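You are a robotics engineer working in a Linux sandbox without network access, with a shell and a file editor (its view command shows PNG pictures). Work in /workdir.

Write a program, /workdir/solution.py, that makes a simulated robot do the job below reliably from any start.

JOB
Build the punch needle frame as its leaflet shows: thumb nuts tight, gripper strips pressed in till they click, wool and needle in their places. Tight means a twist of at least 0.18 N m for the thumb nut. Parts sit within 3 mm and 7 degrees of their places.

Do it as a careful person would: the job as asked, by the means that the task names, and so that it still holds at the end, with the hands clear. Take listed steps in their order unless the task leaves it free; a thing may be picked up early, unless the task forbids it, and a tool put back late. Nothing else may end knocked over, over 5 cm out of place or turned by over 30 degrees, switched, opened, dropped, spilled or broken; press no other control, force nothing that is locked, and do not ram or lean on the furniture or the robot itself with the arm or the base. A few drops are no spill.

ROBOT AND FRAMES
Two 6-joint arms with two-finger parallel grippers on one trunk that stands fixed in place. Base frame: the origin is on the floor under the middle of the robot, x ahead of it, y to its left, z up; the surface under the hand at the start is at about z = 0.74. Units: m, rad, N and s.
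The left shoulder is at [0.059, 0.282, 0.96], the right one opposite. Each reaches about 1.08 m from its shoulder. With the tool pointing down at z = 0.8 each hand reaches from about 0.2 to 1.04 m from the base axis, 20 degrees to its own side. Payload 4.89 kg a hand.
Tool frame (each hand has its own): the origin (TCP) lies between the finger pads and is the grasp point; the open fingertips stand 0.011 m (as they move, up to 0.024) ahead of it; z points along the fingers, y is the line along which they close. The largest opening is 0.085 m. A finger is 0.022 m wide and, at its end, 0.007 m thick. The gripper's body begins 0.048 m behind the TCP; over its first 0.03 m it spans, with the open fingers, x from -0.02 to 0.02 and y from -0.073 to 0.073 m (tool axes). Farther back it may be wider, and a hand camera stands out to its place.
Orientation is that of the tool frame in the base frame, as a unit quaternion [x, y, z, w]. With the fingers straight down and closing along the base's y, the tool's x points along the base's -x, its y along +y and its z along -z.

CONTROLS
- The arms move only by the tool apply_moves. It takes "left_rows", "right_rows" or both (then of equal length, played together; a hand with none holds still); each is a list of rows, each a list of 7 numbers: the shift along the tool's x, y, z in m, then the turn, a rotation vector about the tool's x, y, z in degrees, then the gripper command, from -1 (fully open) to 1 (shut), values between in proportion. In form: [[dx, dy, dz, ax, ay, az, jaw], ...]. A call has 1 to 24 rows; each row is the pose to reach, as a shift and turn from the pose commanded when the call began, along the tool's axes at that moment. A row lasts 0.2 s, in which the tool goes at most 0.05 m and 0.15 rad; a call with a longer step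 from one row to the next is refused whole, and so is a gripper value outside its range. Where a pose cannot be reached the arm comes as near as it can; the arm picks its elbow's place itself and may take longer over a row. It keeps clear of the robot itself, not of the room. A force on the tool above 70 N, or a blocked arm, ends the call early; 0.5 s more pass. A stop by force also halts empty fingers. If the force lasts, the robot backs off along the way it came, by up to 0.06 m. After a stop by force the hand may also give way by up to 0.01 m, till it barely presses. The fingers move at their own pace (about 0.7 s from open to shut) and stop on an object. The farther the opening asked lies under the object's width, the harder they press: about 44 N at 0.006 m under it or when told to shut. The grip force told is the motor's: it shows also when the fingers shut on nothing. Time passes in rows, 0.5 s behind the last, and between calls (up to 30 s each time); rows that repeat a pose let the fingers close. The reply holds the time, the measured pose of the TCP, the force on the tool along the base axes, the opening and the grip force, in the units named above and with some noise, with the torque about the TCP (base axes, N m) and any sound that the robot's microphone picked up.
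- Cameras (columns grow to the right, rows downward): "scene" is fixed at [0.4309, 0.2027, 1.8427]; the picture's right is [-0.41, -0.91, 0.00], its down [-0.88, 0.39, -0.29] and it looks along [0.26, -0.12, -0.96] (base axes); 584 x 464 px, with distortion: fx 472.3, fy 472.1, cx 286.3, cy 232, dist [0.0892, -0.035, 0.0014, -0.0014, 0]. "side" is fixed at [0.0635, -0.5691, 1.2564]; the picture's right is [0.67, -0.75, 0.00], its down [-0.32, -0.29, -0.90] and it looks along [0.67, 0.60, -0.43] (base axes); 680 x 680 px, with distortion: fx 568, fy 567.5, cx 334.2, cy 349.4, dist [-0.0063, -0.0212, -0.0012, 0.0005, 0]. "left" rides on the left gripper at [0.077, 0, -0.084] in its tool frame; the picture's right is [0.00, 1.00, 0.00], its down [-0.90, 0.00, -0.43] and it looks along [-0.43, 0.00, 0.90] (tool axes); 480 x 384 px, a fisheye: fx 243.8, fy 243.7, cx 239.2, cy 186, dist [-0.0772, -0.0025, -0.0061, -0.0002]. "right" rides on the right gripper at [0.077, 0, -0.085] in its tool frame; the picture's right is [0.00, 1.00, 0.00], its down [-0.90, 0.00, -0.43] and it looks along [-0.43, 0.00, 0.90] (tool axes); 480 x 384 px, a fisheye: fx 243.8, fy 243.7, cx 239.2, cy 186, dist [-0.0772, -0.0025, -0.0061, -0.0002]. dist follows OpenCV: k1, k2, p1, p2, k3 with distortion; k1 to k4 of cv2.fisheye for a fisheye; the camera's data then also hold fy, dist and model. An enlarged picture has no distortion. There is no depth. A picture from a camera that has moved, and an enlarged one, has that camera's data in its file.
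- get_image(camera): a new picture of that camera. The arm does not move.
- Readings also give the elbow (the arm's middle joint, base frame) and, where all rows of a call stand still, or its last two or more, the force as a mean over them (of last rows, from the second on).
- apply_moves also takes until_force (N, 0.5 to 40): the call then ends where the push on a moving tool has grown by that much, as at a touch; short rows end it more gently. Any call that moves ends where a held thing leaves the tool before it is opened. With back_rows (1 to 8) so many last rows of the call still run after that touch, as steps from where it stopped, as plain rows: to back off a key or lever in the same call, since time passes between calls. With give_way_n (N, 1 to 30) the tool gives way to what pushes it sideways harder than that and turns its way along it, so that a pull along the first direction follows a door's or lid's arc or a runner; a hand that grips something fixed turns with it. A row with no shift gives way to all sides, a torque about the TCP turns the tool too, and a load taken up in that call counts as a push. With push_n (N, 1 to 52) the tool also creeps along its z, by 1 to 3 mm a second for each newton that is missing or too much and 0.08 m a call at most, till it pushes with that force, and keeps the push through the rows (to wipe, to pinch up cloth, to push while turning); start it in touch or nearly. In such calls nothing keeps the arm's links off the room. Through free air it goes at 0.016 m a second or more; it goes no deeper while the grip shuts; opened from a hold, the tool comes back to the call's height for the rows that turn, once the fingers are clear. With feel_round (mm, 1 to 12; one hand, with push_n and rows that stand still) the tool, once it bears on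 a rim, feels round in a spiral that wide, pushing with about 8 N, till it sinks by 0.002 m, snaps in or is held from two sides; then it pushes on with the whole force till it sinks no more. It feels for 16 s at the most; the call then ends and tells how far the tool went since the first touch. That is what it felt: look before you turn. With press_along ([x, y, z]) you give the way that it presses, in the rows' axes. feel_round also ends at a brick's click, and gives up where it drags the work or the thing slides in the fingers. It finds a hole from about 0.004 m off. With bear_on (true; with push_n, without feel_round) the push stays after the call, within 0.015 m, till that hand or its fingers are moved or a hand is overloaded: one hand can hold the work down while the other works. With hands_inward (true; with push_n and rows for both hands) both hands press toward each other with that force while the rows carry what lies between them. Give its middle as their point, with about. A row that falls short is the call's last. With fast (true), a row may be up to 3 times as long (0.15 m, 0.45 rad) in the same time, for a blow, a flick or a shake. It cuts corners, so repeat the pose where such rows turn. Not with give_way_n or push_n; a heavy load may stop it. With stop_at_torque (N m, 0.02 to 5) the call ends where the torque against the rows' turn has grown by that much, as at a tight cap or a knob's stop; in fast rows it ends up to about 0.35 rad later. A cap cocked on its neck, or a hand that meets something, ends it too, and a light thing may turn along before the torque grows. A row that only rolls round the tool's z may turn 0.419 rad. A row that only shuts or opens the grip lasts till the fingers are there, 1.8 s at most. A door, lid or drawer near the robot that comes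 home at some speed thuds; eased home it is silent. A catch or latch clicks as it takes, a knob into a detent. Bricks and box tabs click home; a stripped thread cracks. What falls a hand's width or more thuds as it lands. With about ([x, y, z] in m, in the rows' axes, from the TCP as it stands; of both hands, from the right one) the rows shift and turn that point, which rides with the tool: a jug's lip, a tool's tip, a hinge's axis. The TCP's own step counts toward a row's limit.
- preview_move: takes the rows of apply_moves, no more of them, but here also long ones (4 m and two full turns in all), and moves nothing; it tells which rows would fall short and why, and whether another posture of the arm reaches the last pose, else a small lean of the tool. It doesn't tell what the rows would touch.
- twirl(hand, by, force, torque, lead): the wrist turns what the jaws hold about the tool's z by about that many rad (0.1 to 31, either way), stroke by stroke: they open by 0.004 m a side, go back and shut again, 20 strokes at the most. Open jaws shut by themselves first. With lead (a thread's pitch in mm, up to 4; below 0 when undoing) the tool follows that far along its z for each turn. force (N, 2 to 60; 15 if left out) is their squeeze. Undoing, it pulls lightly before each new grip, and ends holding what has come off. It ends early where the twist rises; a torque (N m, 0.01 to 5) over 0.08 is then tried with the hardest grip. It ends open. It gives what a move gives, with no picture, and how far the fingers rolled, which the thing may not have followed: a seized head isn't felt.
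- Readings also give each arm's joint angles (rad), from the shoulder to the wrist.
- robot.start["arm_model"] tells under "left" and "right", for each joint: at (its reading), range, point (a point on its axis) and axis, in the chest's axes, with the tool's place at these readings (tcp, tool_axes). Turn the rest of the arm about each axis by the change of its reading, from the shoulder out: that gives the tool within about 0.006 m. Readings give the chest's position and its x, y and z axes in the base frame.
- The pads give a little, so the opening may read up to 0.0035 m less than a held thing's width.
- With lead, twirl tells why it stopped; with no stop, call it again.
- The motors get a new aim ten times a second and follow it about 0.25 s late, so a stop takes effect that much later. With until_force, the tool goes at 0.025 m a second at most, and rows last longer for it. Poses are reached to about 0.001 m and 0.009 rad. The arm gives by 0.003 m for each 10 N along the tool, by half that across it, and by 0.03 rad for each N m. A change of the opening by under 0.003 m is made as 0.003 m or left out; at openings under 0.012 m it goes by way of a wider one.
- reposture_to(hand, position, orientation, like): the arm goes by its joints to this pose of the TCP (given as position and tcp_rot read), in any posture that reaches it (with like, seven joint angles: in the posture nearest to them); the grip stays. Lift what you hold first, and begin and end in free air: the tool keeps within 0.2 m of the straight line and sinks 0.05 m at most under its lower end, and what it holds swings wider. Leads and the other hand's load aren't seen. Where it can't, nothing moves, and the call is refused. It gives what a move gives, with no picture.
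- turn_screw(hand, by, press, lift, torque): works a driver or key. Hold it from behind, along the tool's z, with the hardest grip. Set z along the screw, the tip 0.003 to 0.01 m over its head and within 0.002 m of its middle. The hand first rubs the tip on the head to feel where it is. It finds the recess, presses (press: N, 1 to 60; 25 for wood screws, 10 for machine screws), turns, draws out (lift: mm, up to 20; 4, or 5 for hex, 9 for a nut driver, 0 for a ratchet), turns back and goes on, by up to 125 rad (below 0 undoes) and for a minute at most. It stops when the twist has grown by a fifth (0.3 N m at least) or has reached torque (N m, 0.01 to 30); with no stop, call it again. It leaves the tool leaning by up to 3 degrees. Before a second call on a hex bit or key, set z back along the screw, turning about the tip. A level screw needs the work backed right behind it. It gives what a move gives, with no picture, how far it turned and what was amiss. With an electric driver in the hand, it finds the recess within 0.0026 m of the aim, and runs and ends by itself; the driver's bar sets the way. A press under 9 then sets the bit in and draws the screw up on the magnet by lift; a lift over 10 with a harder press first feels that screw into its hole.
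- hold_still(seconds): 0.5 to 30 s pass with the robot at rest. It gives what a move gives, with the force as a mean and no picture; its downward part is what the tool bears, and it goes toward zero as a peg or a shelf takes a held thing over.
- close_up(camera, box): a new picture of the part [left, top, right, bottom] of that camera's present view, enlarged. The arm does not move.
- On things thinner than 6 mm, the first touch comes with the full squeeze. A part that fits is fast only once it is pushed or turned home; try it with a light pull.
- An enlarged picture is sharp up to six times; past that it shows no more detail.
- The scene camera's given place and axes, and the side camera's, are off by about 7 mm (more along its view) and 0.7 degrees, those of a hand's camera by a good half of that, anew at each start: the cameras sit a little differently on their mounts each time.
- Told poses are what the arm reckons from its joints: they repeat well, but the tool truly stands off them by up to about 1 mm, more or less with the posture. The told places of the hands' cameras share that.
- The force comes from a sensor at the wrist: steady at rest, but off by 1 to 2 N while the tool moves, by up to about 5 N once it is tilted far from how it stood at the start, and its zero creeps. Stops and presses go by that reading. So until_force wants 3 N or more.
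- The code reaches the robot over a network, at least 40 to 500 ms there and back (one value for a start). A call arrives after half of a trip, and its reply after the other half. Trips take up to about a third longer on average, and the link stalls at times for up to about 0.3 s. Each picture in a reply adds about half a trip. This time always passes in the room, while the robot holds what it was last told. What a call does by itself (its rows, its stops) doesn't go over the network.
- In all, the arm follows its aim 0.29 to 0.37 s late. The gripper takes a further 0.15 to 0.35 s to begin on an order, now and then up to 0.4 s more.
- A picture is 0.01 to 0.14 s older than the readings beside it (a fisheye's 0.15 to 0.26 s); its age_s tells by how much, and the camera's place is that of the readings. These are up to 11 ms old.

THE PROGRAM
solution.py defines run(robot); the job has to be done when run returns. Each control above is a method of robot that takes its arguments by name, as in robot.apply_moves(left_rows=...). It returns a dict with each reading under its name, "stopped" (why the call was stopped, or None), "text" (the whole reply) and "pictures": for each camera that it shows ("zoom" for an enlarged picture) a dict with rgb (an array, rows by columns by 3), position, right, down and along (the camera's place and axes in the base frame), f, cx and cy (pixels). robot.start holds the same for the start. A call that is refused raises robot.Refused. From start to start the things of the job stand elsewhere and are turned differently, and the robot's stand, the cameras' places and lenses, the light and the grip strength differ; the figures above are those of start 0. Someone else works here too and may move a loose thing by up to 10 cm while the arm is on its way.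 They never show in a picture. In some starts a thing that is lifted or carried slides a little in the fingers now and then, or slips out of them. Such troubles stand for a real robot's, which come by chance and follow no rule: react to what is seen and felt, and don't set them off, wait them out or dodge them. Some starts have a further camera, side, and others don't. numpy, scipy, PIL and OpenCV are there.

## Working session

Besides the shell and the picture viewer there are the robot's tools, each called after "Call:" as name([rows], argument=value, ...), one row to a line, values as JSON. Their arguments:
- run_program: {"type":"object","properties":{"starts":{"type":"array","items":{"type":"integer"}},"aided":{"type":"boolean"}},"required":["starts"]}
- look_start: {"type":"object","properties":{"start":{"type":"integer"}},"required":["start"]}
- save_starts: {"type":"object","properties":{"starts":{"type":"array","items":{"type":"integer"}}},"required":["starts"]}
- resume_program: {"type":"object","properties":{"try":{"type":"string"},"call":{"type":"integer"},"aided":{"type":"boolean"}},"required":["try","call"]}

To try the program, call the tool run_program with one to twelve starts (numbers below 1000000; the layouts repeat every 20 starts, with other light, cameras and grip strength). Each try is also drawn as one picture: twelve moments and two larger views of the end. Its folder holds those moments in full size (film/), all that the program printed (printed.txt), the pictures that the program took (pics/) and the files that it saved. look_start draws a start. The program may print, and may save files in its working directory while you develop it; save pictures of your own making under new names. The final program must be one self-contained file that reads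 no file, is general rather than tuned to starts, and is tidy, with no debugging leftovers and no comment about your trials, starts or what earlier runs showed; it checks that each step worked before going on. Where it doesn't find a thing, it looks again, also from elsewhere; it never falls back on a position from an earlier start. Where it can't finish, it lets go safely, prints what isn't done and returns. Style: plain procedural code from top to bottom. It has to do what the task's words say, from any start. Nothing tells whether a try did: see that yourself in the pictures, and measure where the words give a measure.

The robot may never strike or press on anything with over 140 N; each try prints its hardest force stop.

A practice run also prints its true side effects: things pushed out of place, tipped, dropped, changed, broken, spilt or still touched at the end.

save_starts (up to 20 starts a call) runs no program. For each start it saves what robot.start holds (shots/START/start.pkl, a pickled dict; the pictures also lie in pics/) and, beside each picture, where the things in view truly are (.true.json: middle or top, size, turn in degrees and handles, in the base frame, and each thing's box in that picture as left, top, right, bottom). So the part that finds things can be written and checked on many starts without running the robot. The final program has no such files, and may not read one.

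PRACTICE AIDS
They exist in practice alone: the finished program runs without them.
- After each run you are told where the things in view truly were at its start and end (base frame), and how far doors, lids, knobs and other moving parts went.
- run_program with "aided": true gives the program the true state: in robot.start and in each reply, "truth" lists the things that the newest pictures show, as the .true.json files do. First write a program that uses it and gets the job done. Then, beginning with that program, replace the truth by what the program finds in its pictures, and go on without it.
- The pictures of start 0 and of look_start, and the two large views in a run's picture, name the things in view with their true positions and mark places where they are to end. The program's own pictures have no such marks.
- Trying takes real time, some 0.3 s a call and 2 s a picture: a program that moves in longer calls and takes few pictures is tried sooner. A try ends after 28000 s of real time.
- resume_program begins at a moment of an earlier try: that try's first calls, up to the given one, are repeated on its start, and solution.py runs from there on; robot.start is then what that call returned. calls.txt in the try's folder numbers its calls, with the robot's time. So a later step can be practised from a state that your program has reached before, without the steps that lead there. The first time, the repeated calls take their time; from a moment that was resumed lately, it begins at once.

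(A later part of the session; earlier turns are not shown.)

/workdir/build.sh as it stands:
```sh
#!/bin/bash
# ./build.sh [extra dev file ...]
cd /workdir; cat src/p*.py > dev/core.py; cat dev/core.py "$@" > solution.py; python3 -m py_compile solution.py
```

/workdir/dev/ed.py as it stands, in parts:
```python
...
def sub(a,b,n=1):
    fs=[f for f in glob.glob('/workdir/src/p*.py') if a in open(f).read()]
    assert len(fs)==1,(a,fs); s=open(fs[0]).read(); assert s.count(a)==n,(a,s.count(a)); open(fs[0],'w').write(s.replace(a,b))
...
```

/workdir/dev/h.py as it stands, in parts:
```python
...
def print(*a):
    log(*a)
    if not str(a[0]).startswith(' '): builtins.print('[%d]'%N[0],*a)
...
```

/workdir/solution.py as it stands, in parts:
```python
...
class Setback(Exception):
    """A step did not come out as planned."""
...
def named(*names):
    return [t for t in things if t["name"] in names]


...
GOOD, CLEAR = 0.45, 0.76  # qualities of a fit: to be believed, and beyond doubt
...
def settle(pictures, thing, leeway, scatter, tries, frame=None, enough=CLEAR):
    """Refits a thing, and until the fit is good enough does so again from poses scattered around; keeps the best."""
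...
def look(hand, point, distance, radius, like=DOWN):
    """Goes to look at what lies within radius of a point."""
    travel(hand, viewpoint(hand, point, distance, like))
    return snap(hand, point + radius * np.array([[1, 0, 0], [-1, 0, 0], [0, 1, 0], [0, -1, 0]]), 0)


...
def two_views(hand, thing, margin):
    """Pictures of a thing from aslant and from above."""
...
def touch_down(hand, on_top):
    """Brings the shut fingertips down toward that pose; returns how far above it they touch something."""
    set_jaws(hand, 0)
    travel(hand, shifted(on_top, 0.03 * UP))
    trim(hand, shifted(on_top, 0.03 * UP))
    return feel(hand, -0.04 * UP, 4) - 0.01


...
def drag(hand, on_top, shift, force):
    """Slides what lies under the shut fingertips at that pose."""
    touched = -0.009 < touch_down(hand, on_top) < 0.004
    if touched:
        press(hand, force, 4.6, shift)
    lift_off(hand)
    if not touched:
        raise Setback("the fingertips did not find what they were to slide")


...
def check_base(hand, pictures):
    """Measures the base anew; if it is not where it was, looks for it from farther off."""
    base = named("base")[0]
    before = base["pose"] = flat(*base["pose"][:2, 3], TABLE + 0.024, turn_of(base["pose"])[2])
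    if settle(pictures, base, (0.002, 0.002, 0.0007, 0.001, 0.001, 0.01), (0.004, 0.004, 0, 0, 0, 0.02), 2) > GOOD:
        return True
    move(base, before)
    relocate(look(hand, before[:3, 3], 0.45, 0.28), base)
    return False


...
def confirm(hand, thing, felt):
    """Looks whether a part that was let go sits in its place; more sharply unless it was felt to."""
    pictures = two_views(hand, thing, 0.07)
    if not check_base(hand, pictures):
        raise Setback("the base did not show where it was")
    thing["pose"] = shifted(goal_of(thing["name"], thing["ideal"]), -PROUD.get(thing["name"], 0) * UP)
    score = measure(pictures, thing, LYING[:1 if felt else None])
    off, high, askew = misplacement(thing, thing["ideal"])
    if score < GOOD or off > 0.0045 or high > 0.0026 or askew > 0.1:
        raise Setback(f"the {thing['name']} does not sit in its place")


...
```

```bash
cd /workdir; python3 - <<'EOF'
import sys; sys.path.insert(0,'dev')
from ed import *
import inspect, ed
print(inspect.getsource(ed))
EOF
ls runs/038_start169*; grep -n "check_base" src/*.py; cat dev/ends.py
```

```text
import glob
def sub(a,b,n=1):
    fs=[f for f in glob.glob('/workdir/src/p*.py') if a in open(f).read()]
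    assert len(fs)==1,(a,fs); s=open(fs[0]).read(); assert s.count(a)==n,(a,s.count(a)); open(fs[0],'w').write(s.replace(a,b))
def redef(name,text):
    """replace a top-level function (text may hold several)"""
    import re
    for f in glob.glob('/workdir/src/p*.py'):
        s=open(f).read(); m=re.search(r'^def %s\(.*?(?=^\S|\Z)'%name,s,re.S|re.M) if False else re.search(r'^def %s\(.*?\n(?=\n\n|\Z)'%name,s,re.S|re.M)
        if m: open(f,'w').write(s[:m.start()]+(text.strip('\n')+'\n' if text else '')+s[m.end()+(0 if text else 2):]); return
    raise KeyError(name)

calls.txt
ck00.pkl
ck01.pkl
ck02.pkl
ck03.pkl
ck04.pkl
ck05.pkl
ck06.pkl
ck07.pkl
ck08.pkl
ck09.pkl
ck10.pkl
ck11.pkl
ck12.pkl
ck13.pkl
ck14.pkl
ck15.pkl
ck16.pkl
ck17.pkl
ck18.pkl
ck99.pkl
film
film.png
log.txt
pics
pics00.pkl
pics01.pkl
pics02.pkl
pics03.pkl
pics04.pkl
printed.txt
sign1102.pkl
solution.py
src/p4_job.py:140:def check_base(hand, pictures):
src/p4_job.py:193:    if not check_base(hand, [picture]):
src/p4_job.py:286:    if not check_base(hand, pictures):
src/p4_job.py:346:        check_base(hand, [look(hand, named("base")[0]["pose"][:3, 3], 0.42, 0.22)])
import sys,glob,json,cv2,numpy as np
B={145:(.629,.108),146:(.766,.161),147:(.628,.113),148:(.787,.011),149:(.782,.21),150:(.794,.104),151:(.69,.203),152:(.801,.208),153:(.787,.217),155:(.643,.104),156:(.682,.21),157:(.635,.159)}
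ims=[]
for s,(x,y) in B.items():
    f=sorted(glob.glob('/workdir/runs/036_start%d/pics/*zoom.png'%s),key=lambda f:int(f.split('/')[-1].split('_')[0]))[-1]
    c=json.load(open(f[:-3]+'json')); im=cv2.imread(f)
    g=np.stack(np.meshgrid(np.linspace(y+.2,y-.22,420),np.linspace(x+.16,x-.16,320)),-1); P=np.dstack([g[...,1],g[...,0],0*g[...,0]+.855])-c['position']
    z=P@c['along']; u=P@c['right']/z*c['f']+c['cx']; v=P@c['down']/z*c['f']+c['cy']
    o=cv2.remap(im,np.float32(u),np.float32(v),cv2.INTER_CUBIC); cv2.putText(o,str(s),(4,18),0,.6,(0,255,255),2); ims.append(o)
cv2.imwrite('/tmp/s.png',np.vstack([np.hstack(ims[i:i+3]) for i in range(0,12,3)]))
```

```bash
cd /workdir; cp -r src src_ctx13; python3 - <<'EOF'
import sys; sys.path.insert(0,'dev')
from ed import *
sub('def check_base(hand, pictures):','def check_base(hand, picture):')
sub('if settle(pictures, base, (0.002, 0.002, 0.0007, 0.001, 0.001, 0.01), (0.004, 0.004, 0, 0, 0, 0.02), 2) > GOOD:','if settle([picture], base, (0.002, 0.002, 0.0007, 0.001, 0.001, 0.01), (0.004, 0.004, 0, 0, 0, 0.02), 2) > GOOD:')
sub('if not check_base(hand, [picture]):','if not check_base(hand, picture):')
sub('check_base(hand, [look(hand, named("base")[0]["pose"][:3, 3], 0.42, 0.22)])','check_base(hand, look(hand, named("base")[0]["pose"][:3, 3], 0.42, 0.22))')
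sub('''    """Looks whether a part that was let go sits in its place; more sharply unless it was felt to."""
    pictures = two_views(hand, thing, 0.07)
    if not check_base(hand, pictures):
        raise Setback("the base did not show where it was")
''','''    """Looks whether a part that was let go sits in its place; more sharply unless it was felt to.
    The base ties the two views together, as the arm's own reckoning differs a little between postures."""
    pictures, bases = two_views(hand, thing, 0.07), []
    for picture in pictures:
        if not check_base(hand, picture):
            raise Setback("the base did not show where it was")
        bases.append(named("base")[0]["pose"])
    pictures[0]["told"] = bases[1] @ inv(bases[0]) @ pictures[0]["told"]
''')
sub('touched = -0.009 < touch_down(hand, on_top) < 0.004','touched = -0.009 < touch_down(hand, on_top) < 0.005')
EOF
./build.sh; awk 'length>120' solution.py; grep -c "" solution.py; grep -E "^03[78]|169" runs/038_start169*/printed.txt | head; tail -40 runs/038_start169*/printed.txt | cut -c1-200
```

```text
2208
[840] Setback: the fingertips did not find what they were to slide.
[855] Setback: there is no way to take the short strip.
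[1014] Setback: the short strip does not click in.
[1140] DONE 19 3718s
```

```bash
cd /workdir; cat src/p0_shapes.py
```

```text
"""Builds the punch needle frame of the leaflet with two arms, guided by the hand cameras.

Poses are 4 x 4 matrices in the robot's base frame. Every thing is a set of simple blocks, which
serve both to find it in a picture and to keep the hands clear of it.
"""
import itertools
from contextlib import suppress
from functools import lru_cache

import cv2
import numpy as np
from numpy.linalg import inv, norm
from scipy.optimize import least_squares, linprog
from scipy.spatial import KDTree
from scipy.spatial.transform import Rotation


class Setback(Exception):
    """A step did not come out as planned."""


class NotFound(Setback):
    """A search of the whole table was in vain."""


# ---------------------------------------------------------------- geometry

def pose(place=(0, 0, 0), turn=(0, 0, 0)):
    """A pose from its place and its rotation vector."""
    T = np.eye(4)
    T[:3, :3] = Rotation.from_rotvec(turn).as_matrix()
    T[:3, 3] = place
    return T


def flat(x, y, z, yaw=0.0):
    """An upright pose."""
    return pose((x, y, z), (0, 0, yaw))


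def put(T, points):
    """Points of the frame T, in the frame around it."""
    return np.asarray(points, float) @ T[:3, :3].T + T[:3, 3]


def turn_of(T):
    return Rotation.from_matrix(T[..., :3, :3]).as_rotvec()


def shifted(T, shift):
    T = T.copy()
    T[..., :3, 3] += shift
    return T


def turned(T, turn, about):
    """The pose after a turn (base axes) about a point."""
    return pose(about, turn) @ shifted(T, -np.asarray(about))


def unit(v):
    return v / np.maximum(norm(v, axis=-1, keepdims=True), 1e-12)


def grid(*axes):
    """All combinations of the values, one in each row."""
    return np.stack(np.meshgrid(*axes, indexing="ij"), -1).reshape(-1, len(axes))


def box(length, width, bottom, top, x=0, y=0):
    """A block, from sizes in mm: its middle, its half sizes in m, and 0 for square."""
    return np.array([x, y, (bottom + top) / 2, length / 2, width / 2, (top - bottom) / 2, 0]) / 1000


def rod(across, bottom, top, x=0, y=0, tapering_to=None):
    """An upright round block: as a box, with the lower and upper radius, and 1 for round."""
    return box(across, tapering_to or across, bottom, top, x, y) + [0, 0, 0, 0, 0, 0, 1]


def lathe(*profile):
    """The round blocks of a turned part, from pairs of diameter and height in mm."""
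    return [rod(d0, z0, z1, tapering_to=d1) for (d0, z0), (d1, z1) in zip(profile, profile[1:]) if z1 > z0]


def pack(bodies):
    """The blocks of (blocks, pose) pairs as arrays of middles, axes, half sizes and roundness."""
    blocks = np.vstack([b for b, _ in bodies])
    half, is_round = blocks[:, 3:6].copy(), blocks[:, 6] > 0
    half[is_round, :2] = half[is_round, :2].mean(1, keepdims=True)
    return (np.vstack([put(T, b[:, :3]) for b, T in bodies]),
            np.vstack([np.tile(T[:3, :3], (len(b), 1, 1)) for b, T in bodies]), half, is_round)


def largest(triples):
    return np.maximum(np.maximum(triples[..., 0], triples[..., 1]), triples[..., 2])


def distances(packed, points):
    """How far each point lies outside each block; negative inside."""
    middle, axes, half, is_round = packed
    local = np.abs((points - middle[:, None]) @ axes)
    local[is_round, :, 0] = norm(local[is_round, :, :2], axis=-1)
    local[is_round, :, 1] = 0
    over = local - half[:, None]
    return np.sqrt(np.maximum(over, 0) ** 2 @ np.ones(3)) + np.minimum(largest(over), 0)


def near(packed, point, radius):
    """The blocks within radius of a point."""
    keep = distances(packed, np.reshape(point, (1, 3)))[:, 0] < radius
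    return tuple(a[keep] for a in packed)


def hidden(packed, points, eye, skin):
    """Which points the blocks, thinned by skin, hide from the eye."""
    middle, axes, half, is_round = packed
    half = np.maximum(half[:, None] - skin, 1e-5)
    start, ray = (points - middle[:, None]) @ axes, (eye - points) @ axes + 1e-12
    a, b = (-half - start) / ray, (half - start) / ray
    enter, leave = np.minimum(a, b), np.maximum(a, b)
    s, r = start[is_round, :, :2], ray[is_round, :, :2]
    square = (r * r).sum(-1)
    mid = -(s * r).sum(-1) / square
    chord = np.sqrt(np.maximum(mid ** 2 - ((s * s).sum(-1) - half[is_round, :, 0] ** 2) / square, 0))
    enter[is_round, :, :2], leave[is_round, :, :2] = (mid - chord)[..., None], (mid + chord)[..., None]
    return (np.minimum(-largest(-leave), 1) > np.maximum(largest(enter), 0)).any(0)


def shell(block, spacing, inset=0.0):
    """Points on the faces of a block, moved inward by inset."""
    half = np.maximum(block[3:6] - inset, 1e-6)
    counts = np.ceil(2 * half / spacing - 0.01).astype(int) + 1
    points = grid(*[np.linspace(-1, 1, n) for n in counts])
    points = points[np.abs(points).max(1) == 1]
    if block[6]:
        rim = np.abs(points[:, :2]).max(1, keepdims=True)
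        radius = np.interp(points[:, 2:], [-1, 1], half[:2])
        return block[:3] + np.c_[unit(points[:, :2]) * rim * radius, points[:, 2] * half[2]]
    return block[:3] + points * half


def stroke(a, b, spacing):
    """Points along a straight edge, each with the edge's direction."""
    count = max(2, round(norm(b - a) / spacing))
    along = (np.arange(count)[:, None] + 0.5) / count
    return np.c_[a + along * (b - a), np.tile(unit(b - a), (count, 1))]


def block_edges(block, spacing):
    """Points, directions and outward directions along the edges of a block."""
    middle, half, found = block[:3], block[3:6], []
    if block[6]:
        for side, radius in zip((-1, 1), half[:2]):
            angles = np.linspace(0, 2 * np.pi, max(16, int(6.3 * radius / spacing)), endpoint=False)
            out = np.c_[np.cos(angles), np.sin(angles), 0 * angles]
            up = np.array([0, 0, side])
            found.append(np.c_[middle + radius * out + up * half[2], np.cross(up, out), out, 0 * out + up])
        return np.vstack(found)
    for axis, sign_v, sign_w in itertools.product(range(3), (-1, 1), (-1, 1)):
        u, v, w = np.roll(np.eye(3), -axis, 0) * [[1], [sign_v], [sign_w]]
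        line = stroke(middle + (v + w - u) * half, middle + (v + w + u) * half, spacing)
        found.append(np.c_[line, np.tile(np.r_[v, w], (len(line), 1))])
    return np.vstack(found)


def resting(hull, T):
    """The pose T, shifted so that the hull's lowest point is on the floor and its middle over the origin."""
    low, high = put(T, hull).min(0), put(T, hull).max(0)
    return shifted(T, np.r_[-(low + high)[:2] / 2, -low[2]])


WOOD = ((0.03, -0.02, -0.25), (0.1, 0.14, 0.7))


def model(solids, holes=(), tint=WOOD, folds=2, tumbles=(), rims=None):
    """A kind of thing. tint: its log red/green, blue/green and green against the base's wood,
    and their spreads. folds: in how many turns about its z it is the same. tumbles: how it may lie
    when upset. rims: the only edges of a smoothly turned part, as diameters and heights."""
    solids = np.array(solids)
    own = pack([(solids, np.eye(4))])
    hull = np.vstack([shell(b, 0.012) for b in solids])
    size = np.ptp(hull, axis=0).max()
    spacing = np.clip(size / 80, 0.0012, 0.003)
    edges = np.vstack([block_edges(b, spacing) for b in solids])
    for a, b in ((1, -1), (-1, 1)):
        beside = edges[:, :3] + 3e-4 * (a * edges[:, 6:9] + b * edges[:, 9:])
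        edges = edges[distances(own, beside).min(0) > 0]
    if rims:
        edges = np.vstack([np.split(block_edges(rod(across, z, z), spacing), 2)[0] for across, z in rims])
    skin = np.vstack([shell(b, np.clip(size / 30, 0.003, 0.01 if size > 0.28 else 0.005)) for b in solids])
    skin = skin[KDTree(edges[:, :3]).query(skin)[0] > 0.002]
    skin = skin[(distances(own, skin) < 1e-4).sum(0) <= 1]
    for hole in holes:
        rim = block_edges(hole, spacing / 2)
        edges = np.vstack([edges, rim[np.abs(rim[:, 2] - hole[2]) > hole[5] - 1e-6]])
        skin = skin[distances(pack([(hole[None], np.eye(4))]), skin)[0] > 0.001]
    rests = [resting(hull, pose(turn=turn)) for turn in ((0, 0, 0), *tumbles)]
    return dict(solids=solids, own=own, hull=hull, balls=np.c_[hull, 0 * hull[:, 0]], size=size, spacing=spacing,
                edges=edges[:, :6], skin=skin, core=np.vstack([shell(b, size / 12, 0.0015) for b in solids]),
                tint=np.array(tint), folds=folds, rests=rests, middle=(hull.min(0) + hull.max(0)) / 2)


def tray(length, width, height):
    walls = [box(5, width, 0, height, x=s * (length - 5) / 2) for s in (-1, 1)]
    walls += [box(length - 10, 5, 0, height, y=s * (width - 5) / 2) for s in (-1, 1)]
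    return model([box(length - 10, width - 10, 0, 6), *walls])


# ---------------------------------------------------------------- the kit

TABLE = 0.74
UP = np.array([0, 0, 1.0])
TOPPLED = ((0, np.pi / 2, 0),)
ROLLED = ((np.pi / 2, 0, 0), (np.pi, 0, 0))
CORNERS = [(x, y) for y in (85, -85) for x in (-147, 83)]
SPINDLE_HOLE, NEEDLE_HOLDER = (135, 60), (135, -60)
SOCKETS = [("leg", flat(x, -0.085, 0.01)) for x in (-0.108, -0.036, 0.036, 0.108)]
SOCKETS += [("spindle", flat(0.1, 0.015, 0.009)), ("needle", flat(0.1, -0.03, 0.01))]
LOOSE_PARTS = {"wool": 1, "nut": 4, "long strip": 2, "short strip": 2, "long rail": 2, "short rail": 2}
FIXTURES = ("base", "wide tray", "narrow tray")
TEAL = ((-0.6, 0.3, -0.5), (0.2, 0.14, 0.7))
KINDS = {
    "base": model([box(340, 220, -24, 0), rod(28, 0, 22, *NEEDLE_HOLDER)],
                  [box(20.7, 20.7, -18, 0, x, y) for x, y in CORNERS]
                  + [rod(10.5, -19, 0, *SPINDLE_HOLE), rod(10.5, 0, 22, *NEEDLE_HOLDER)],
                  tint=((0, 0, -0.1), (0.22, 0.25, 0.9)), folds=1),
    "wide tray": tray(310, 250, 15.5),
    "narrow tray": tray(342, 80.5, 14),
    "rack": model([box(260, 36, 6, 28, 0, -85), box(28, 28, 6, 28, 100, 15), box(28, 28, 6, 46, 100, -30)]),
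    "leg": model([box(20, 20, 0, 18), box(26, 26, 18, 92), rod(6, 92, 126)],
                 tint=((0.12, -0.11, -0.3), (0.09, 0.13, 0.6)), folds=4, tumbles=TOPPLED),
    "spindle": model([rod(10, 0, 85)], tint=((0.03, 0.14, -0.95), (0.13, 0.22, 0.55)), folds=12, tumbles=TOPPLED),
    "long rail": model([box(260, 30, 0, 10), box(200, 30, 10, 20)],
                       [box(157, 13, 14, 20), rod(7.5, 0, 10, -115), rod(7.5, 0, 10, 115)],
                       tint=((0.13, -0.1, -0.42), (0.09, 0.12, 0.6)), tumbles=ROLLED),
    "short rail": model([box(140, 30, 0, 10), box(200, 30, 10, 20)],
                        [box(96, 13, 14, 20), rod(7.5, 10, 20, -85), rod(7.5, 10, 20, 85)],
                        tint=((0.31, -0.22, -0.75), (0.11, 0.22, 0.6)), tumbles=ROLLED),
    "nut": model([rod(18, 0, 4), rod(27.6, 4, 16)], [rod(6.5, 0, 16)],
                 tint=((-0.12, 0.28, -1.15), (0.14, 0.2, 0.6)), folds=12, tumbles=ROLLED),
    "stud": model(lathe((6, 112.5), (6, 125), (4, 126)), tint=((0, 0, 0), (9, 9, 9)), rims=((6, 125), (4, 126))),
    "long strip": model([box(155, 12, 0, 14)], tint=TEAL, tumbles=ROLLED[:1]),
    "short strip": model([box(95, 12, 0, 14)], tint=TEAL, tumbles=ROLLED[:1]),
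    "wool": model(lathe((46, 0), (54, 4), (54, 37), (44, 42)), [rod(13.7, 0, 42)],
                  tint=((0.57, -0.28, -0.65), (0.18, 0.28, 0.6)), folds=12, tumbles=TOPPLED),
    "needle": model(lathe((1.5, 0), (3.3, 6), (3.3, 22), (5, 22), (9.3, 26), (9.3, 35.5), (13.7, 35.5), (20.2, 41),
                          (18.7, 53), (21, 75), (17.9, 102), (20.3, 112.5), (13.6, 118.7)),
                    tint=((0.03, -0.9, -0.05), (0.13, 0.42, 0.6)), folds=12, tumbles=TOPPLED, rims=[(13.6, 118.7)]),
}

# ---------------------------------------------------------------- what is known of the room

things, lost = [], []  # the things whose poses are known; parts that have gone astray
furniture = {"table": (box(4000, 4000, -100, 0)[None], flat(0, 0, TABLE))}  # and the leaflet, once it is found


def add(name, T):
    """A new thing. hand and grip tell who holds it and how, origin where it was taken from; seat is
    its pose on the base once it is mounted, ideal the pose that it is meant to have there.
    A stray is an unclear find of a search, and may be a mistake as long as it has not been held."""
    things.append(dict(name=name, kind=KINDS[name], pose=T, hand=None, grip=None, seat=None, ideal=None,
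                       origin=T, trouble=0, stray=False))
    return things[-1]


def forget(thing):
    things[:] = [t for t in things if t is not thing]


def lose(thing):
    """Notes that a part is no longer where it was thought to be."""
    forget(thing)
    lost.append(thing)


def named(*names):
    return [t for t in things if t["name"] in names]


def riders(thing):
    """What is mounted on a thing."""
    return [t for t in things if t["seat"] is not None] if thing["name"] == "base" else []


def move(thing, T):
    """Gives a thing a new pose, with what is mounted on it."""
    thing["pose"] = T
    for rider in riders(thing):
        rider["pose"] = T @ rider["seat"]


def held_by(hand):
    return next((t for t in things if t["hand"] == hand), None)


def middle_of(thing):
    return put(thing["pose"], thing["kind"]["middle"])


def length_of(thing):
    """The level direction in which a thing lies; for one that stands, straight ahead."""
    length = thing["pose"][:3, 2 if thing["kind"]["folds"] > 2 else 0]
    return unit(length * [1, 1, 0] * np.copysign(1, length[0])) if abs(length[2]) < 0.7 else np.array([1.0, 0, 0])


def at_rest(left_out=None):
    """The things that are not held, as blocks with their poses."""
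    return [(t["kind"]["solids"], t["pose"]) for t in things if not t["hand"] and t is not left_out]


def obstacles(left_out=None, more=()):
    return pack([*furniture.values(), *at_rest(left_out), *more])


def is_over(fixture, points):
    """Which points lie over the floor of a tray, or over the base."""
    slab = fixture["kind"]["solids"][0]
    return (np.abs(put(inv(fixture["pose"]), points)[..., :2]) < slab[3:5]).all(-1)


def floor_at(points):
    """The height of the table, tray floor or base under each point."""
    heights = np.full(len(points), TABLE)
    for fixture in named(*FIXTURES):
        heights[is_over(fixture, np.c_[points[:, :2], heights])] = TABLE + 2 * fixture["kind"]["solids"][0, 5]
    return heights


def top_at(points, reach):
    """The height of the highest thing within reach of each point, studs and other thin parts aside."""
    middle, axes, half, is_round = pack(at_rest())
    tops = (middle[:, 2] + (np.abs(axes[:, 2]) * half).sum(1)) * (half[:, 0] > 0.006)
    from_above = middle * [1, 1, 0], axes, half, is_round
    return np.concatenate([(tops[:, None] * (distances(from_above, some) < reach)).max(0)
                           for some in np.array_split(points * [1, 1, 0], len(points) // 1000 + 1)])


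def come_to_rest(kind, T):
    """The pose of a thing that is laid, as at T, on whatever there is at about that height or below."""
    points, middle = put(T, np.vstack([kind["hull"], kind["edges"][::2, :3]])), put(T, kind["middle"])
    packed, ground = near(pack(at_rest()), middle, kind["size"]), floor_at(points)
    for height in np.arange(TABLE + 0.007, points[:, 2].min() + 0.045, 0.002) if len(packed[0]) else ():
        ground[distances(packed, np.c_[points[:, :2], 0 * ground + height]).min(0) < 0] = height + 0.001
    arms = np.c_[0 * ground + 1, (points - middle)[:, :2]]
    lift, dx, dy = linprog([1, 0, 0], -arms, points[:, 2] - ground, bounds=[(-1, 1), (-0.5, 0.5), (-0.5, 0.5)]).x
    return shifted(turned(T, (dy, -dx, 0), middle), lift * UP)


def sunk_in(thing, other):
    """How much of a thing would lie inside another."""
    points = put(inv(other["pose"]) @ thing["pose"], thing["kind"]["core"])
    return (distances(other["kind"]["own"], points).min(0) < 0).mean()


def may_be_pushed_aside(other, name):
    """Whether a known thing is a loose part that cannot be mistaken for one of that name, by its colour."""
    unlike = norm((other["kind"]["tint"] - KINDS[name]["tint"])[0, :2]) > 0.4
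    return unlike and other["name"] in LOOSE_PARTS and other["seat"] is None


def has_room(thing):
    """Whether a thing can be where it seems to be, beside the things that are known."""
    in_socket = thing["pose"][2, 2] > 0.9 and thing["name"] in dict(SOCKETS)
    others = [t for t in things if t is not thing and not (in_socket and t["name"] == "rack")]
    return (distances(pack(furniture.values()), middle_of(thing)[None]).min() > -0.003
            and all(max(sunk_in(thing, t), sunk_in(t, thing)) < 0.2 for t in others
                    if not may_be_pushed_aside(t, thing["name"])))
```

```bash
cd /workdir; cat src/p3_plan.py
```

```text
# ---------------------------------------------------------------- planning

# Where a part may be held: the point (mm), the axis across which the fingers close (3 is from corner to corner),
# the width there, and how far the fingertips may reach past the point.
RAIL_HOLDS = [((x, 0, 10), 1, 30, (7, 3, -1)) for x in (0, -35, 35, -65, 65)]
RAIL_HOLDS += [((x, 0, 10), 2, 20, (10, 4)) for x in (0, -35, 35)]
STRIP_HOLDS = [((x, 0, z), axis, width, (4, 2, -1.5))
               for x in (0, -16, 16, -32, 32, -58, 58) for z, axis, width in ((7, 1, 12), (8, 2, 16))]
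HOLDS = {
    "leg": [((0, 0, z), 1, 26, (14, 8, 2)) for z in (80, 55, 32)] + [((0, 0, z), 3, 36, (9, 3)) for z in (80, 55)],
    "spindle": [((0, 0, z), 1, 10, (12, 2, -2)) for z in (70, 45, 14)],
    "needle": [((0, 0, 100), 1, 20, (18,)), ((0, 0, 72), 1, 21, (8, 2)), ((0, 0, 42), 1, 20.5, (8, 2))],
    "wool": [((0, 0, 23), 1, 54, (12, 6))],
    "nut": [((0, 0, 10), axis, 27, (7, 4, 1)) for axis in (1, 0)],
    "long rail": RAIL_HOLDS, "short rail": RAIL_HOLDS, "long strip": STRIP_HOLDS, "short strip": STRIP_HOLDS,
}
# How deep each part goes onto or into its place.
DEPTHS = {"leg": 0.018, "spindle": 0.019, "needle": 0.036, "wool": 0.066, "nut": 0.008,
          "long rail": 0.034, "short rail": 0.024, "long strip": 0.005, "short strip": 0.005}
SETTING_DOWN, MID_TABLE = 0.02, (0.55, 0.03)
# How far above its place a part stands before it is turned or pressed home.
PROUD = {"nut": 0.006, "long strip": 0.0014, "short strip": 0.0014}


def hover(depth):
    """The height over a place from which a part is aimed at it."""
    return max(depth + 0.02, 0.038)


@lru_cache
def grasps_of(name):
    """The tool poses in a part's frame that hold it, with their widths and what speaks against each."""
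    kind, found = KINDS[name], []
    pad = grid(np.linspace(-0.01, 0.01, 6), [0], np.linspace(-0.029, -0.001, 15))
    for (point, axis, width, bites), tilt, flip in itertools.product(HOLDS[name], np.arange(24), (0, np.pi)):
        point, width = np.array(point) / 1000, width / 1000
        across = ((0, 0, np.pi / 2), (0, 0, 0), (np.pi / 2, 0, 0), (0, 0, np.pi / 4))[axis]
        at = pose(point, across) @ DOWN @ pose(turn=(0, tilt * np.pi / 12, 0))
        for bite in bites:
            tips = at @ flat(0, 0, bite / 1000, flip)
            grasp = tips @ pose((0, 0, -fingertip(width)))
            cover = (distances(kind["own"], put(tips, pad)).min(0) < 0).mean()
            if cover > 0.06 and clearance(kind["own"], grasp, gripper_balls(width + 0.006), 0.002) >= 0.002:
                lever = norm(np.cross(point - kind["middle"], UP))
                low = abs(point[2] - HOLDS[name][0][0][2] / 1000)
                found.append((grasp, width, 0.6 * (1 - min(cover / 0.35, 1)) + 6 * lever + 2 * low + (axis == 3)))
    return [np.array(column) for column in zip(*found)]


def twins(thing, T):
    """The poses in which the thing is the same as at T."""
    folds = thing["kind"]["folds"]
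    return [T @ flat(0, 0, 0, 2 * np.pi * k / folds) for k in range(folds)]


def rate_grasps(hand, thing, T, lift, grasps=None):
    """For each grasp, with the thing at T or a twin of it: the least cost (inf if the hand cannot
    come there and rise by lift), with that twin and the opening to come and go with.
    Grasps that are given are taken already, and need less room to spare."""
    poses, widths, _ = grasps or grasps_of(thing["name"])
    needed = 0.0002 if grasps else 0.001
    costs, choices = np.full(len(poses), np.inf), [None] * len(poses)
    room = obstacles(thing)
    around = near(room, T[:3, 3], 0.3)
    with_it = near(obstacles(thing, [(thing["kind"]["solids"], T)]), T[:3, 3], 0.3)
    for twin in twins(thing, T):
        tools = twin @ poses
        spare, roll, _, joints = posture(hand, tools)
        spare = np.minimum(spare, posture(hand, shifted(tools, lift * UP))[0])
        lean = np.arccos(np.clip(-tools[:, 2, 2], -1, 1))
        ease = lean + 0.04 * roll ** 2 + 25 * np.maximum(0.012 - spare, 0)
        for k in np.flatnonzero((spare > needed) & (lean < 1.1) & (ease < costs)):
            if arm_clearance(room, joints[k:k + 1])[0] < 0.01:
                continue
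            shut = clearance(around, tools[k], gripper_balls(widths[k]), 0.003)
            for slack in (0.006, 0.003, 0.0017) if shut > needed else ():
                balls, gap = gripper_balls(widths[k] + 2 * slack), shut
                for height in (0, 0.015, 0.04, 0.07):
                    if gap > needed:
                        gap = clearance(with_it, shifted(tools[k], min(height, lift) * UP), balls, gap)
                cost = ease[k] + 300 * (0.003 - gap) + 40 * (0.006 - slack) + 0.6 * (slack < 0.003)
                if gap > needed and cost < costs[k]:
                    costs[k], choices[k] = cost, (twin, widths[k] + 2 * slack)
                if gap >= shut:
                    break
    return costs, choices


def meeting(giver, thing, first, second):
    """A pose for a part in the air at which both hands can hold it with those grasps, or None."""
    between = unit(second[:3, 2] - first[:3, 2]) * HANDS[giver]
    onto_y = pose(turn=unit(np.cross(between, [0, 1, 1e-6])) * np.arccos(np.clip(between[1], -1, 1)))
    centre, packed = named("base")[0]["pose"][:3, 3], obstacles(thing)
    options = []
    for height, yaw, spin in itertools.product((0.9, 0.96, 1.02), (0, -0.4, 0.4), np.arange(18) * np.pi / 9):
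        T = flat(0, 0, 0, yaw) @ pose(turn=(0, spin, 0)) @ onto_y
        T = shifted(T, [centre[0] - 0.16, 0.05, height] - put(T, (first + second)[:3, 3] / 2))
        options.append((abs(yaw) + 10 * height + (T @ first)[2, 2] + (T @ second)[2, 2], T))
    for _, T in sorted(options, key=lambda pair: pair[0]):
        if clearance(packed, T, thing["kind"]["balls"], 0.03) < 0.03:
            continue
        for hand, grasp in ((giver, first), (OTHER[giver], second)):
            tools = np.array([T @ grasp, T @ grasp @ pose((0, 0, -0.07))])
            spare, _, _, joints = posture(hand, tools)
            if (spare.min() < 0.01 or tools[0, 2, 2] > 0.05 or arm_clearance(packed, joints).min() < 0.02
                    or clearance(packed, tools[0], gripper_balls(0.04), 0.02) < 0.02):
                break
        else:
            return T
    return None


@lru_cache(maxsize=None)
def can_share(name, first, second):
    """Whether a second hand can come in, hold on and let the first one go; the grasps are given by number."""
    poses, widths, _ = grasps_of(name)
    if poses[first, :3, 2] @ poses[second, :3, 2] > 0.26:
        return False
    blocks = pack([(gripper(widths[first] + extra), poses[first]) for extra in (0, 0.012)])
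    return all(clearance(blocks, poses[second] @ pose((0, 0, -back)), gripper_balls(widths[second] + extra), 0.003)
               >= 0.003 for back, extra in ((0, 0), (0, 0.012), (0.02, 0.012), (0.04, 0.012)))


def station(thing, T, depth):
    """A pose at which a thing may be taken or put down, with each hand's rating of the grasps there."""
    return dict({hand: rate_grasps(hand, thing, T, hover(depth) + 0.005) for hand in HANDS}, pose=T, depth=depth)


def route(thing, start, end, passes=0):
    """The cheapest way to take a thing from one station to another, passing it so often from hand to hand; or None."""
    name, (poses, widths, flaws), options = thing["name"], grasps_of(thing["name"]), []
    in_line = 1.5 * np.abs(poses[:, :3, 2] @ poses[:, :3, 2].T) if passes else None
    for hand in HANDS:
        picks, puts = start[hand][0], end[OTHER[hand] if passes == 1 else hand][0] + flaws
        if passes:
            totals = (picks + flaws)[:, None] + puts + passes + in_line * (passes == 1)
            options += [(totals[i, j], hand, [i, j]) for i, j in zip(*np.nonzero(totals < np.inf))]
        else:
            options += [(picks[i] + puts[i], hand, [i]) for i in np.flatnonzero(picks + puts < np.inf)]
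    options = sorted(options)[:4000]
    if passes == 2:
        options = sorted((cost + flaws[k] + in_line[i, k] + in_line[k, j], hand, [i, k, j])
                         for cost, hand, (i, j) in options[:100] for k in range(len(poses)))
    shared = (option for option in options if all(can_share(name, *pair) for pair in zip(option[2], option[2][1:])))
    for cost, hand, chain in itertools.islice(shared, 150):
        if all(meeting(giver, thing, poses[a], poses[b]) is not None
               for giver, a, b in zip((hand, OTHER[hand]), chain, chain[1:])):
            twin, opening = start[hand][1][chain[0]]
            return dict(cost=cost, hand=hand, twin=twin, opening=opening, goal=end["pose"], depth=end["depth"],
                        holds=[(poses[k], widths[k]) for k in chain])
    return None


def cost_of(way):
    return way["cost"] if way else np.inf


def steady_rests(thing):
    """The ways in which a thing can be left on a floor: a slender one only lying."""
    return thing["kind"]["rests"][1 if thing["name"] in dict(SOCKETS) else 0:]


def resting_places(thing, rest=None):
    """Poses, with their depths, where a thing can be put down for a while; mid-table ones first."""
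    kind, base, packed = thing["kind"], named("base")[0], obstacles(thing)
    if thing["name"] == "leg" and rest is None:
        for x, y in CORNERS:
            T = base["pose"] @ flat(x / 1000, y / 1000, -0.018)
            if not any(norm((leg["pose"] - T)[:2, 3]) < 0.02 for leg in named("leg")):
                yield T, DEPTHS["leg"]
    rest = steady_rests(thing)[0] if rest is None else rest
    places = []
    framed = any("rail" in t["name"] for t in riders(base))
    for holder in named(*FIXTURES[framed:]):
        slab = holder["kind"]["solids"][0]
        for x, y, yaw in grid(*[np.arange(-3, 4) * half / 3.5 for half in slab[3:5]], (0, np.pi / 2)):
            T = holder["pose"] @ flat(x, y, slab[2] + slab[5], yaw) @ rest
            if (np.abs(put(inv(holder["pose"]) @ T, kind["hull"])[:, :2]) < slab[3:5] - 0.014).all():
                places.append(T)
    balls, given = kind["balls"], []
    for T in sorted(places, key=lambda T: norm(T[:2, 3] - MID_TABLE)):
        if (all(np.dot(apart(T, other), (1, 0.1)) > 0.04 for other in given)
                and clearance(packed, shifted(T, 0.02 * UP), balls, 0.018) >= 0.018
                and all(clearance(pack([(t["kind"]["solids"], t["pose"])]), T, balls, 0.018) >= 0.018
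                        for t in things if t is not thing and t["name"] not in FIXTURES)):
            given.append(T)
            yield T, SETTING_DOWN


def detour(thing, start, end):
    """The first carry of the cheapest chain of them, over resting places where a thing lies on any side; or None."""
    rests = [flat(0, 0, 0, yaw) @ rest for rest in steady_rests(thing) for yaw in (0, np.pi)]
    stops = [station(thing, *place) for rest in rests for place in itertools.islice(resting_places(thing, rest), 4)]
    between = np.array([[cost_of(route(thing, a, b)) + 0.6 for b in stops] for a in stops])
    for passes in (0, 1) * bool(stops):
        onward = np.array([cost_of(route(thing, stop, end, passes)) for stop in stops])
        onward = np.minimum(onward, (between + onward).min(1))
        ways = [(route(thing, start, stop), cost) for stop, cost in zip(stops, onward) if cost < np.inf]
        if any(way for way, _ in ways):
            return min(ways, key=lambda pair: cost_of(pair[0]) + pair[1])[0]
    return None


def plan(thing, goal):
    """The next carry that gets a thing to the goal: straight there, by way of a resting place that both hands
    reach, or from hand to hand; failing these, by a longer way. None if there is none."""
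    start, end = station(thing, thing["pose"], 0.025), station(thing, goal, DEPTHS[thing["name"]])
    if all(start[hand][0].min() == np.inf for hand in HANDS):
        return None
    ways = [route(thing, start, end)]
    for passes in (0, 1):
        if passes and not any(ways):
            ways.append(route(thing, start, end, passes))
        for place in itertools.islice(resting_places(thing), 4):
            if min(map(cost_of, ways)) < (np.inf if passes else 1.6):
                break
            stop = station(thing, *place)
            then = route(thing, stop, end)
            first = then and route(thing, start, stop, passes)
            if first:
                ways.append(dict(first, cost=first["cost"] + then["cost"] + 0.6))
    return min(ways, key=cost_of) or detour(thing, start, end) or route(thing, start, end, 2)


def finger_on(thing, shift=(0, 0, 0), alongs=(0, -0.3, 0.3), asides=(0, -0.003, 0.003, -0.006, 0.006)):
    """The hand and the tool pose with which shut fingertips bear on a thing's top, and can move by shift; or None.
    They may be off its middle by those shares of its length, and aside."""
    hull, packed, balls = put(thing["pose"], thing["kind"]["hull"]), obstacles(thing), gripper_balls(0)
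    length, corners, options = length_of(thing), np.vstack([shell(block, 0.05) for block in gripper(0)[:2]]), []
    for along, aside, lean, yaw in itertools.product(alongs, asides, LEANS, COMPASS):
        point = middle_of(thing) + along * thing["kind"]["size"] * length
        point[2] = hull[norm((hull - point)[:, :2], axis=1) < 0.015, 2].max(initial=TABLE)
        T = pose(turn=lean) @ flat(0, 0, 0, yaw + np.arcsin(length[1])) @ DOWN
        tips = put(T, corners)
        T = shifted(T, point + aside * np.cross(UP, length) - tips[tips[:, 2] < tips[:, 2].min() + 1e-4].mean(0))
        cost = norm(lean) * (1 + 500 * abs(aside)) + abs(along) + 20 * abs(aside)
        options += [(cost + np.dot(apart(aim[hand], T), (0.3, 0.03)), hand, T) for hand in HANDS]
    for _, hand, T in sorted(options, key=lambda option: option[0]):
        sliding = [T, *slide(T, shifted(T, shift), 0.012)]
        way = np.array([shifted(S, height * UP) for S in sliding for height in (0, 0.04)])
        spare, roll, _, joints = posture(hand, way)
        if (spare.min() > 0.005 and np.abs(roll).max() < 2.4 and arm_clearance(packed, joints).min() > 0.01
                and all(clearance(packed, S, balls, 0.002) >= 0.002 for S in way)):
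            return hand, T
    return None


def slides(thing):
    """Ways to slide a thing, each as its first shift and its whole shift: straight ones, the short ones first,
    then those that lead along a side of the base and round the corner."""
    axes = np.array([length_of(thing), np.cross(UP, length_of(thing))])
    sizes = (np.array([0, 20, 40, 60, 90, 120]), np.array([0, 3, 6, 10, 15, 22, 40, 70]))
    for shift in sorted(grid(*[np.unique([-size, size]) / 1000 for size in sizes]) @ axes, key=norm)[1:]:
        yield shift, shift
    sides = named("base")[0]["pose"][:3, :2].T
    for far, aside in grid((0.1, -0.1, 0.15, -0.15, 0.2, -0.2), (0.014, -0.014, 0.02, -0.02, 0.03, -0.03)):
        for along, across in (sides, sides[::-1]):
            yield far * along, far * along + aside * across


def plan_slide(thing):
    """For a thing that the fingers cannot get around well: the hand, its pose on the thing, and the shift
    that slides it toward where they can. None if there is no such way."""
    start, packed = thing["pose"], near(obstacles(thing), middle_of(thing), 0.4)

    def gaps(T):
        return distances(packed, put(shifted(T, 0.003 * UP), thing["kind"]["hull"])).min(1)

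    def grip_cost(T):
        return min(rate_grasps(hand, thing, T, 0.05)[0].min() for hand in HANDS)

    front = min(put(t["pose"], t["kind"]["hull"])[:, 0].min() for t in named(*FIXTURES))
    ways, least_gaps, present_cost = [], np.minimum(gaps(start), 0) - 0.0005, grip_cost(start)
    for first, whole in slides(thing):
        corner, end, middle = shifted(start, first), shifted(start, whole), middle_of(thing) + whole
        if (middle[0] < front or np.ptp(floor_at(np.array([middle, middle - whole])))
                or any((gaps(T) < least_gaps).any() for T in slide(start, corner, 0.005) + slide(corner, end, 0.005))):
            continue
        cost = grip_cost(end)
        finger = cost < present_cost - 0.2 and finger_on(thing, first)
        if finger:
            ways.append((cost + 3 * norm(whole), (*finger, first)))
        if len(ways) > 7:
            break
    return min(ways, key=lambda way: way[0])[1] if ways else None


def plan_room(thing, holder):
    """As plan_slide, for easing a tray away, once, from a thing that is wedged beside it."""
    local, half = put(inv(holder["pose"]), middle_of(thing))[:2], holder["kind"]["hull"].max(0)[:2]
    side = np.argmax(np.abs(local) - half)
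    shift = -0.03 * np.sign(local[side]) * holder["pose"][:3, side]
    others = [furniture["leaflet"]] + [(t["kind"]["solids"], t["pose"]) for t in named(*FIXTURES) if t is not holder]
    free = distances(pack(others), put(shifted(holder["pose"], shift), holder["kind"]["hull"])).min() > 0.002
    finger = free and not holder["trouble"] and 0 < abs(local[side]) - half[side] < 0.03 and finger_on(holder, shift)
    return (*finger, shift) if finger else None
```

```bash
cd /workdir; ./build.sh; cp solution.py final_b.py; cp -r src src_b; md5sum solution.py; python3 -m pyflakes solution.py 2>&1 | head; grep -nE "harness|pickle|open\(" solution.py
```

```text
38ed031a0c68a6cc21635cd64252be31  solution.py
python3.13: No module named pyflakes
```

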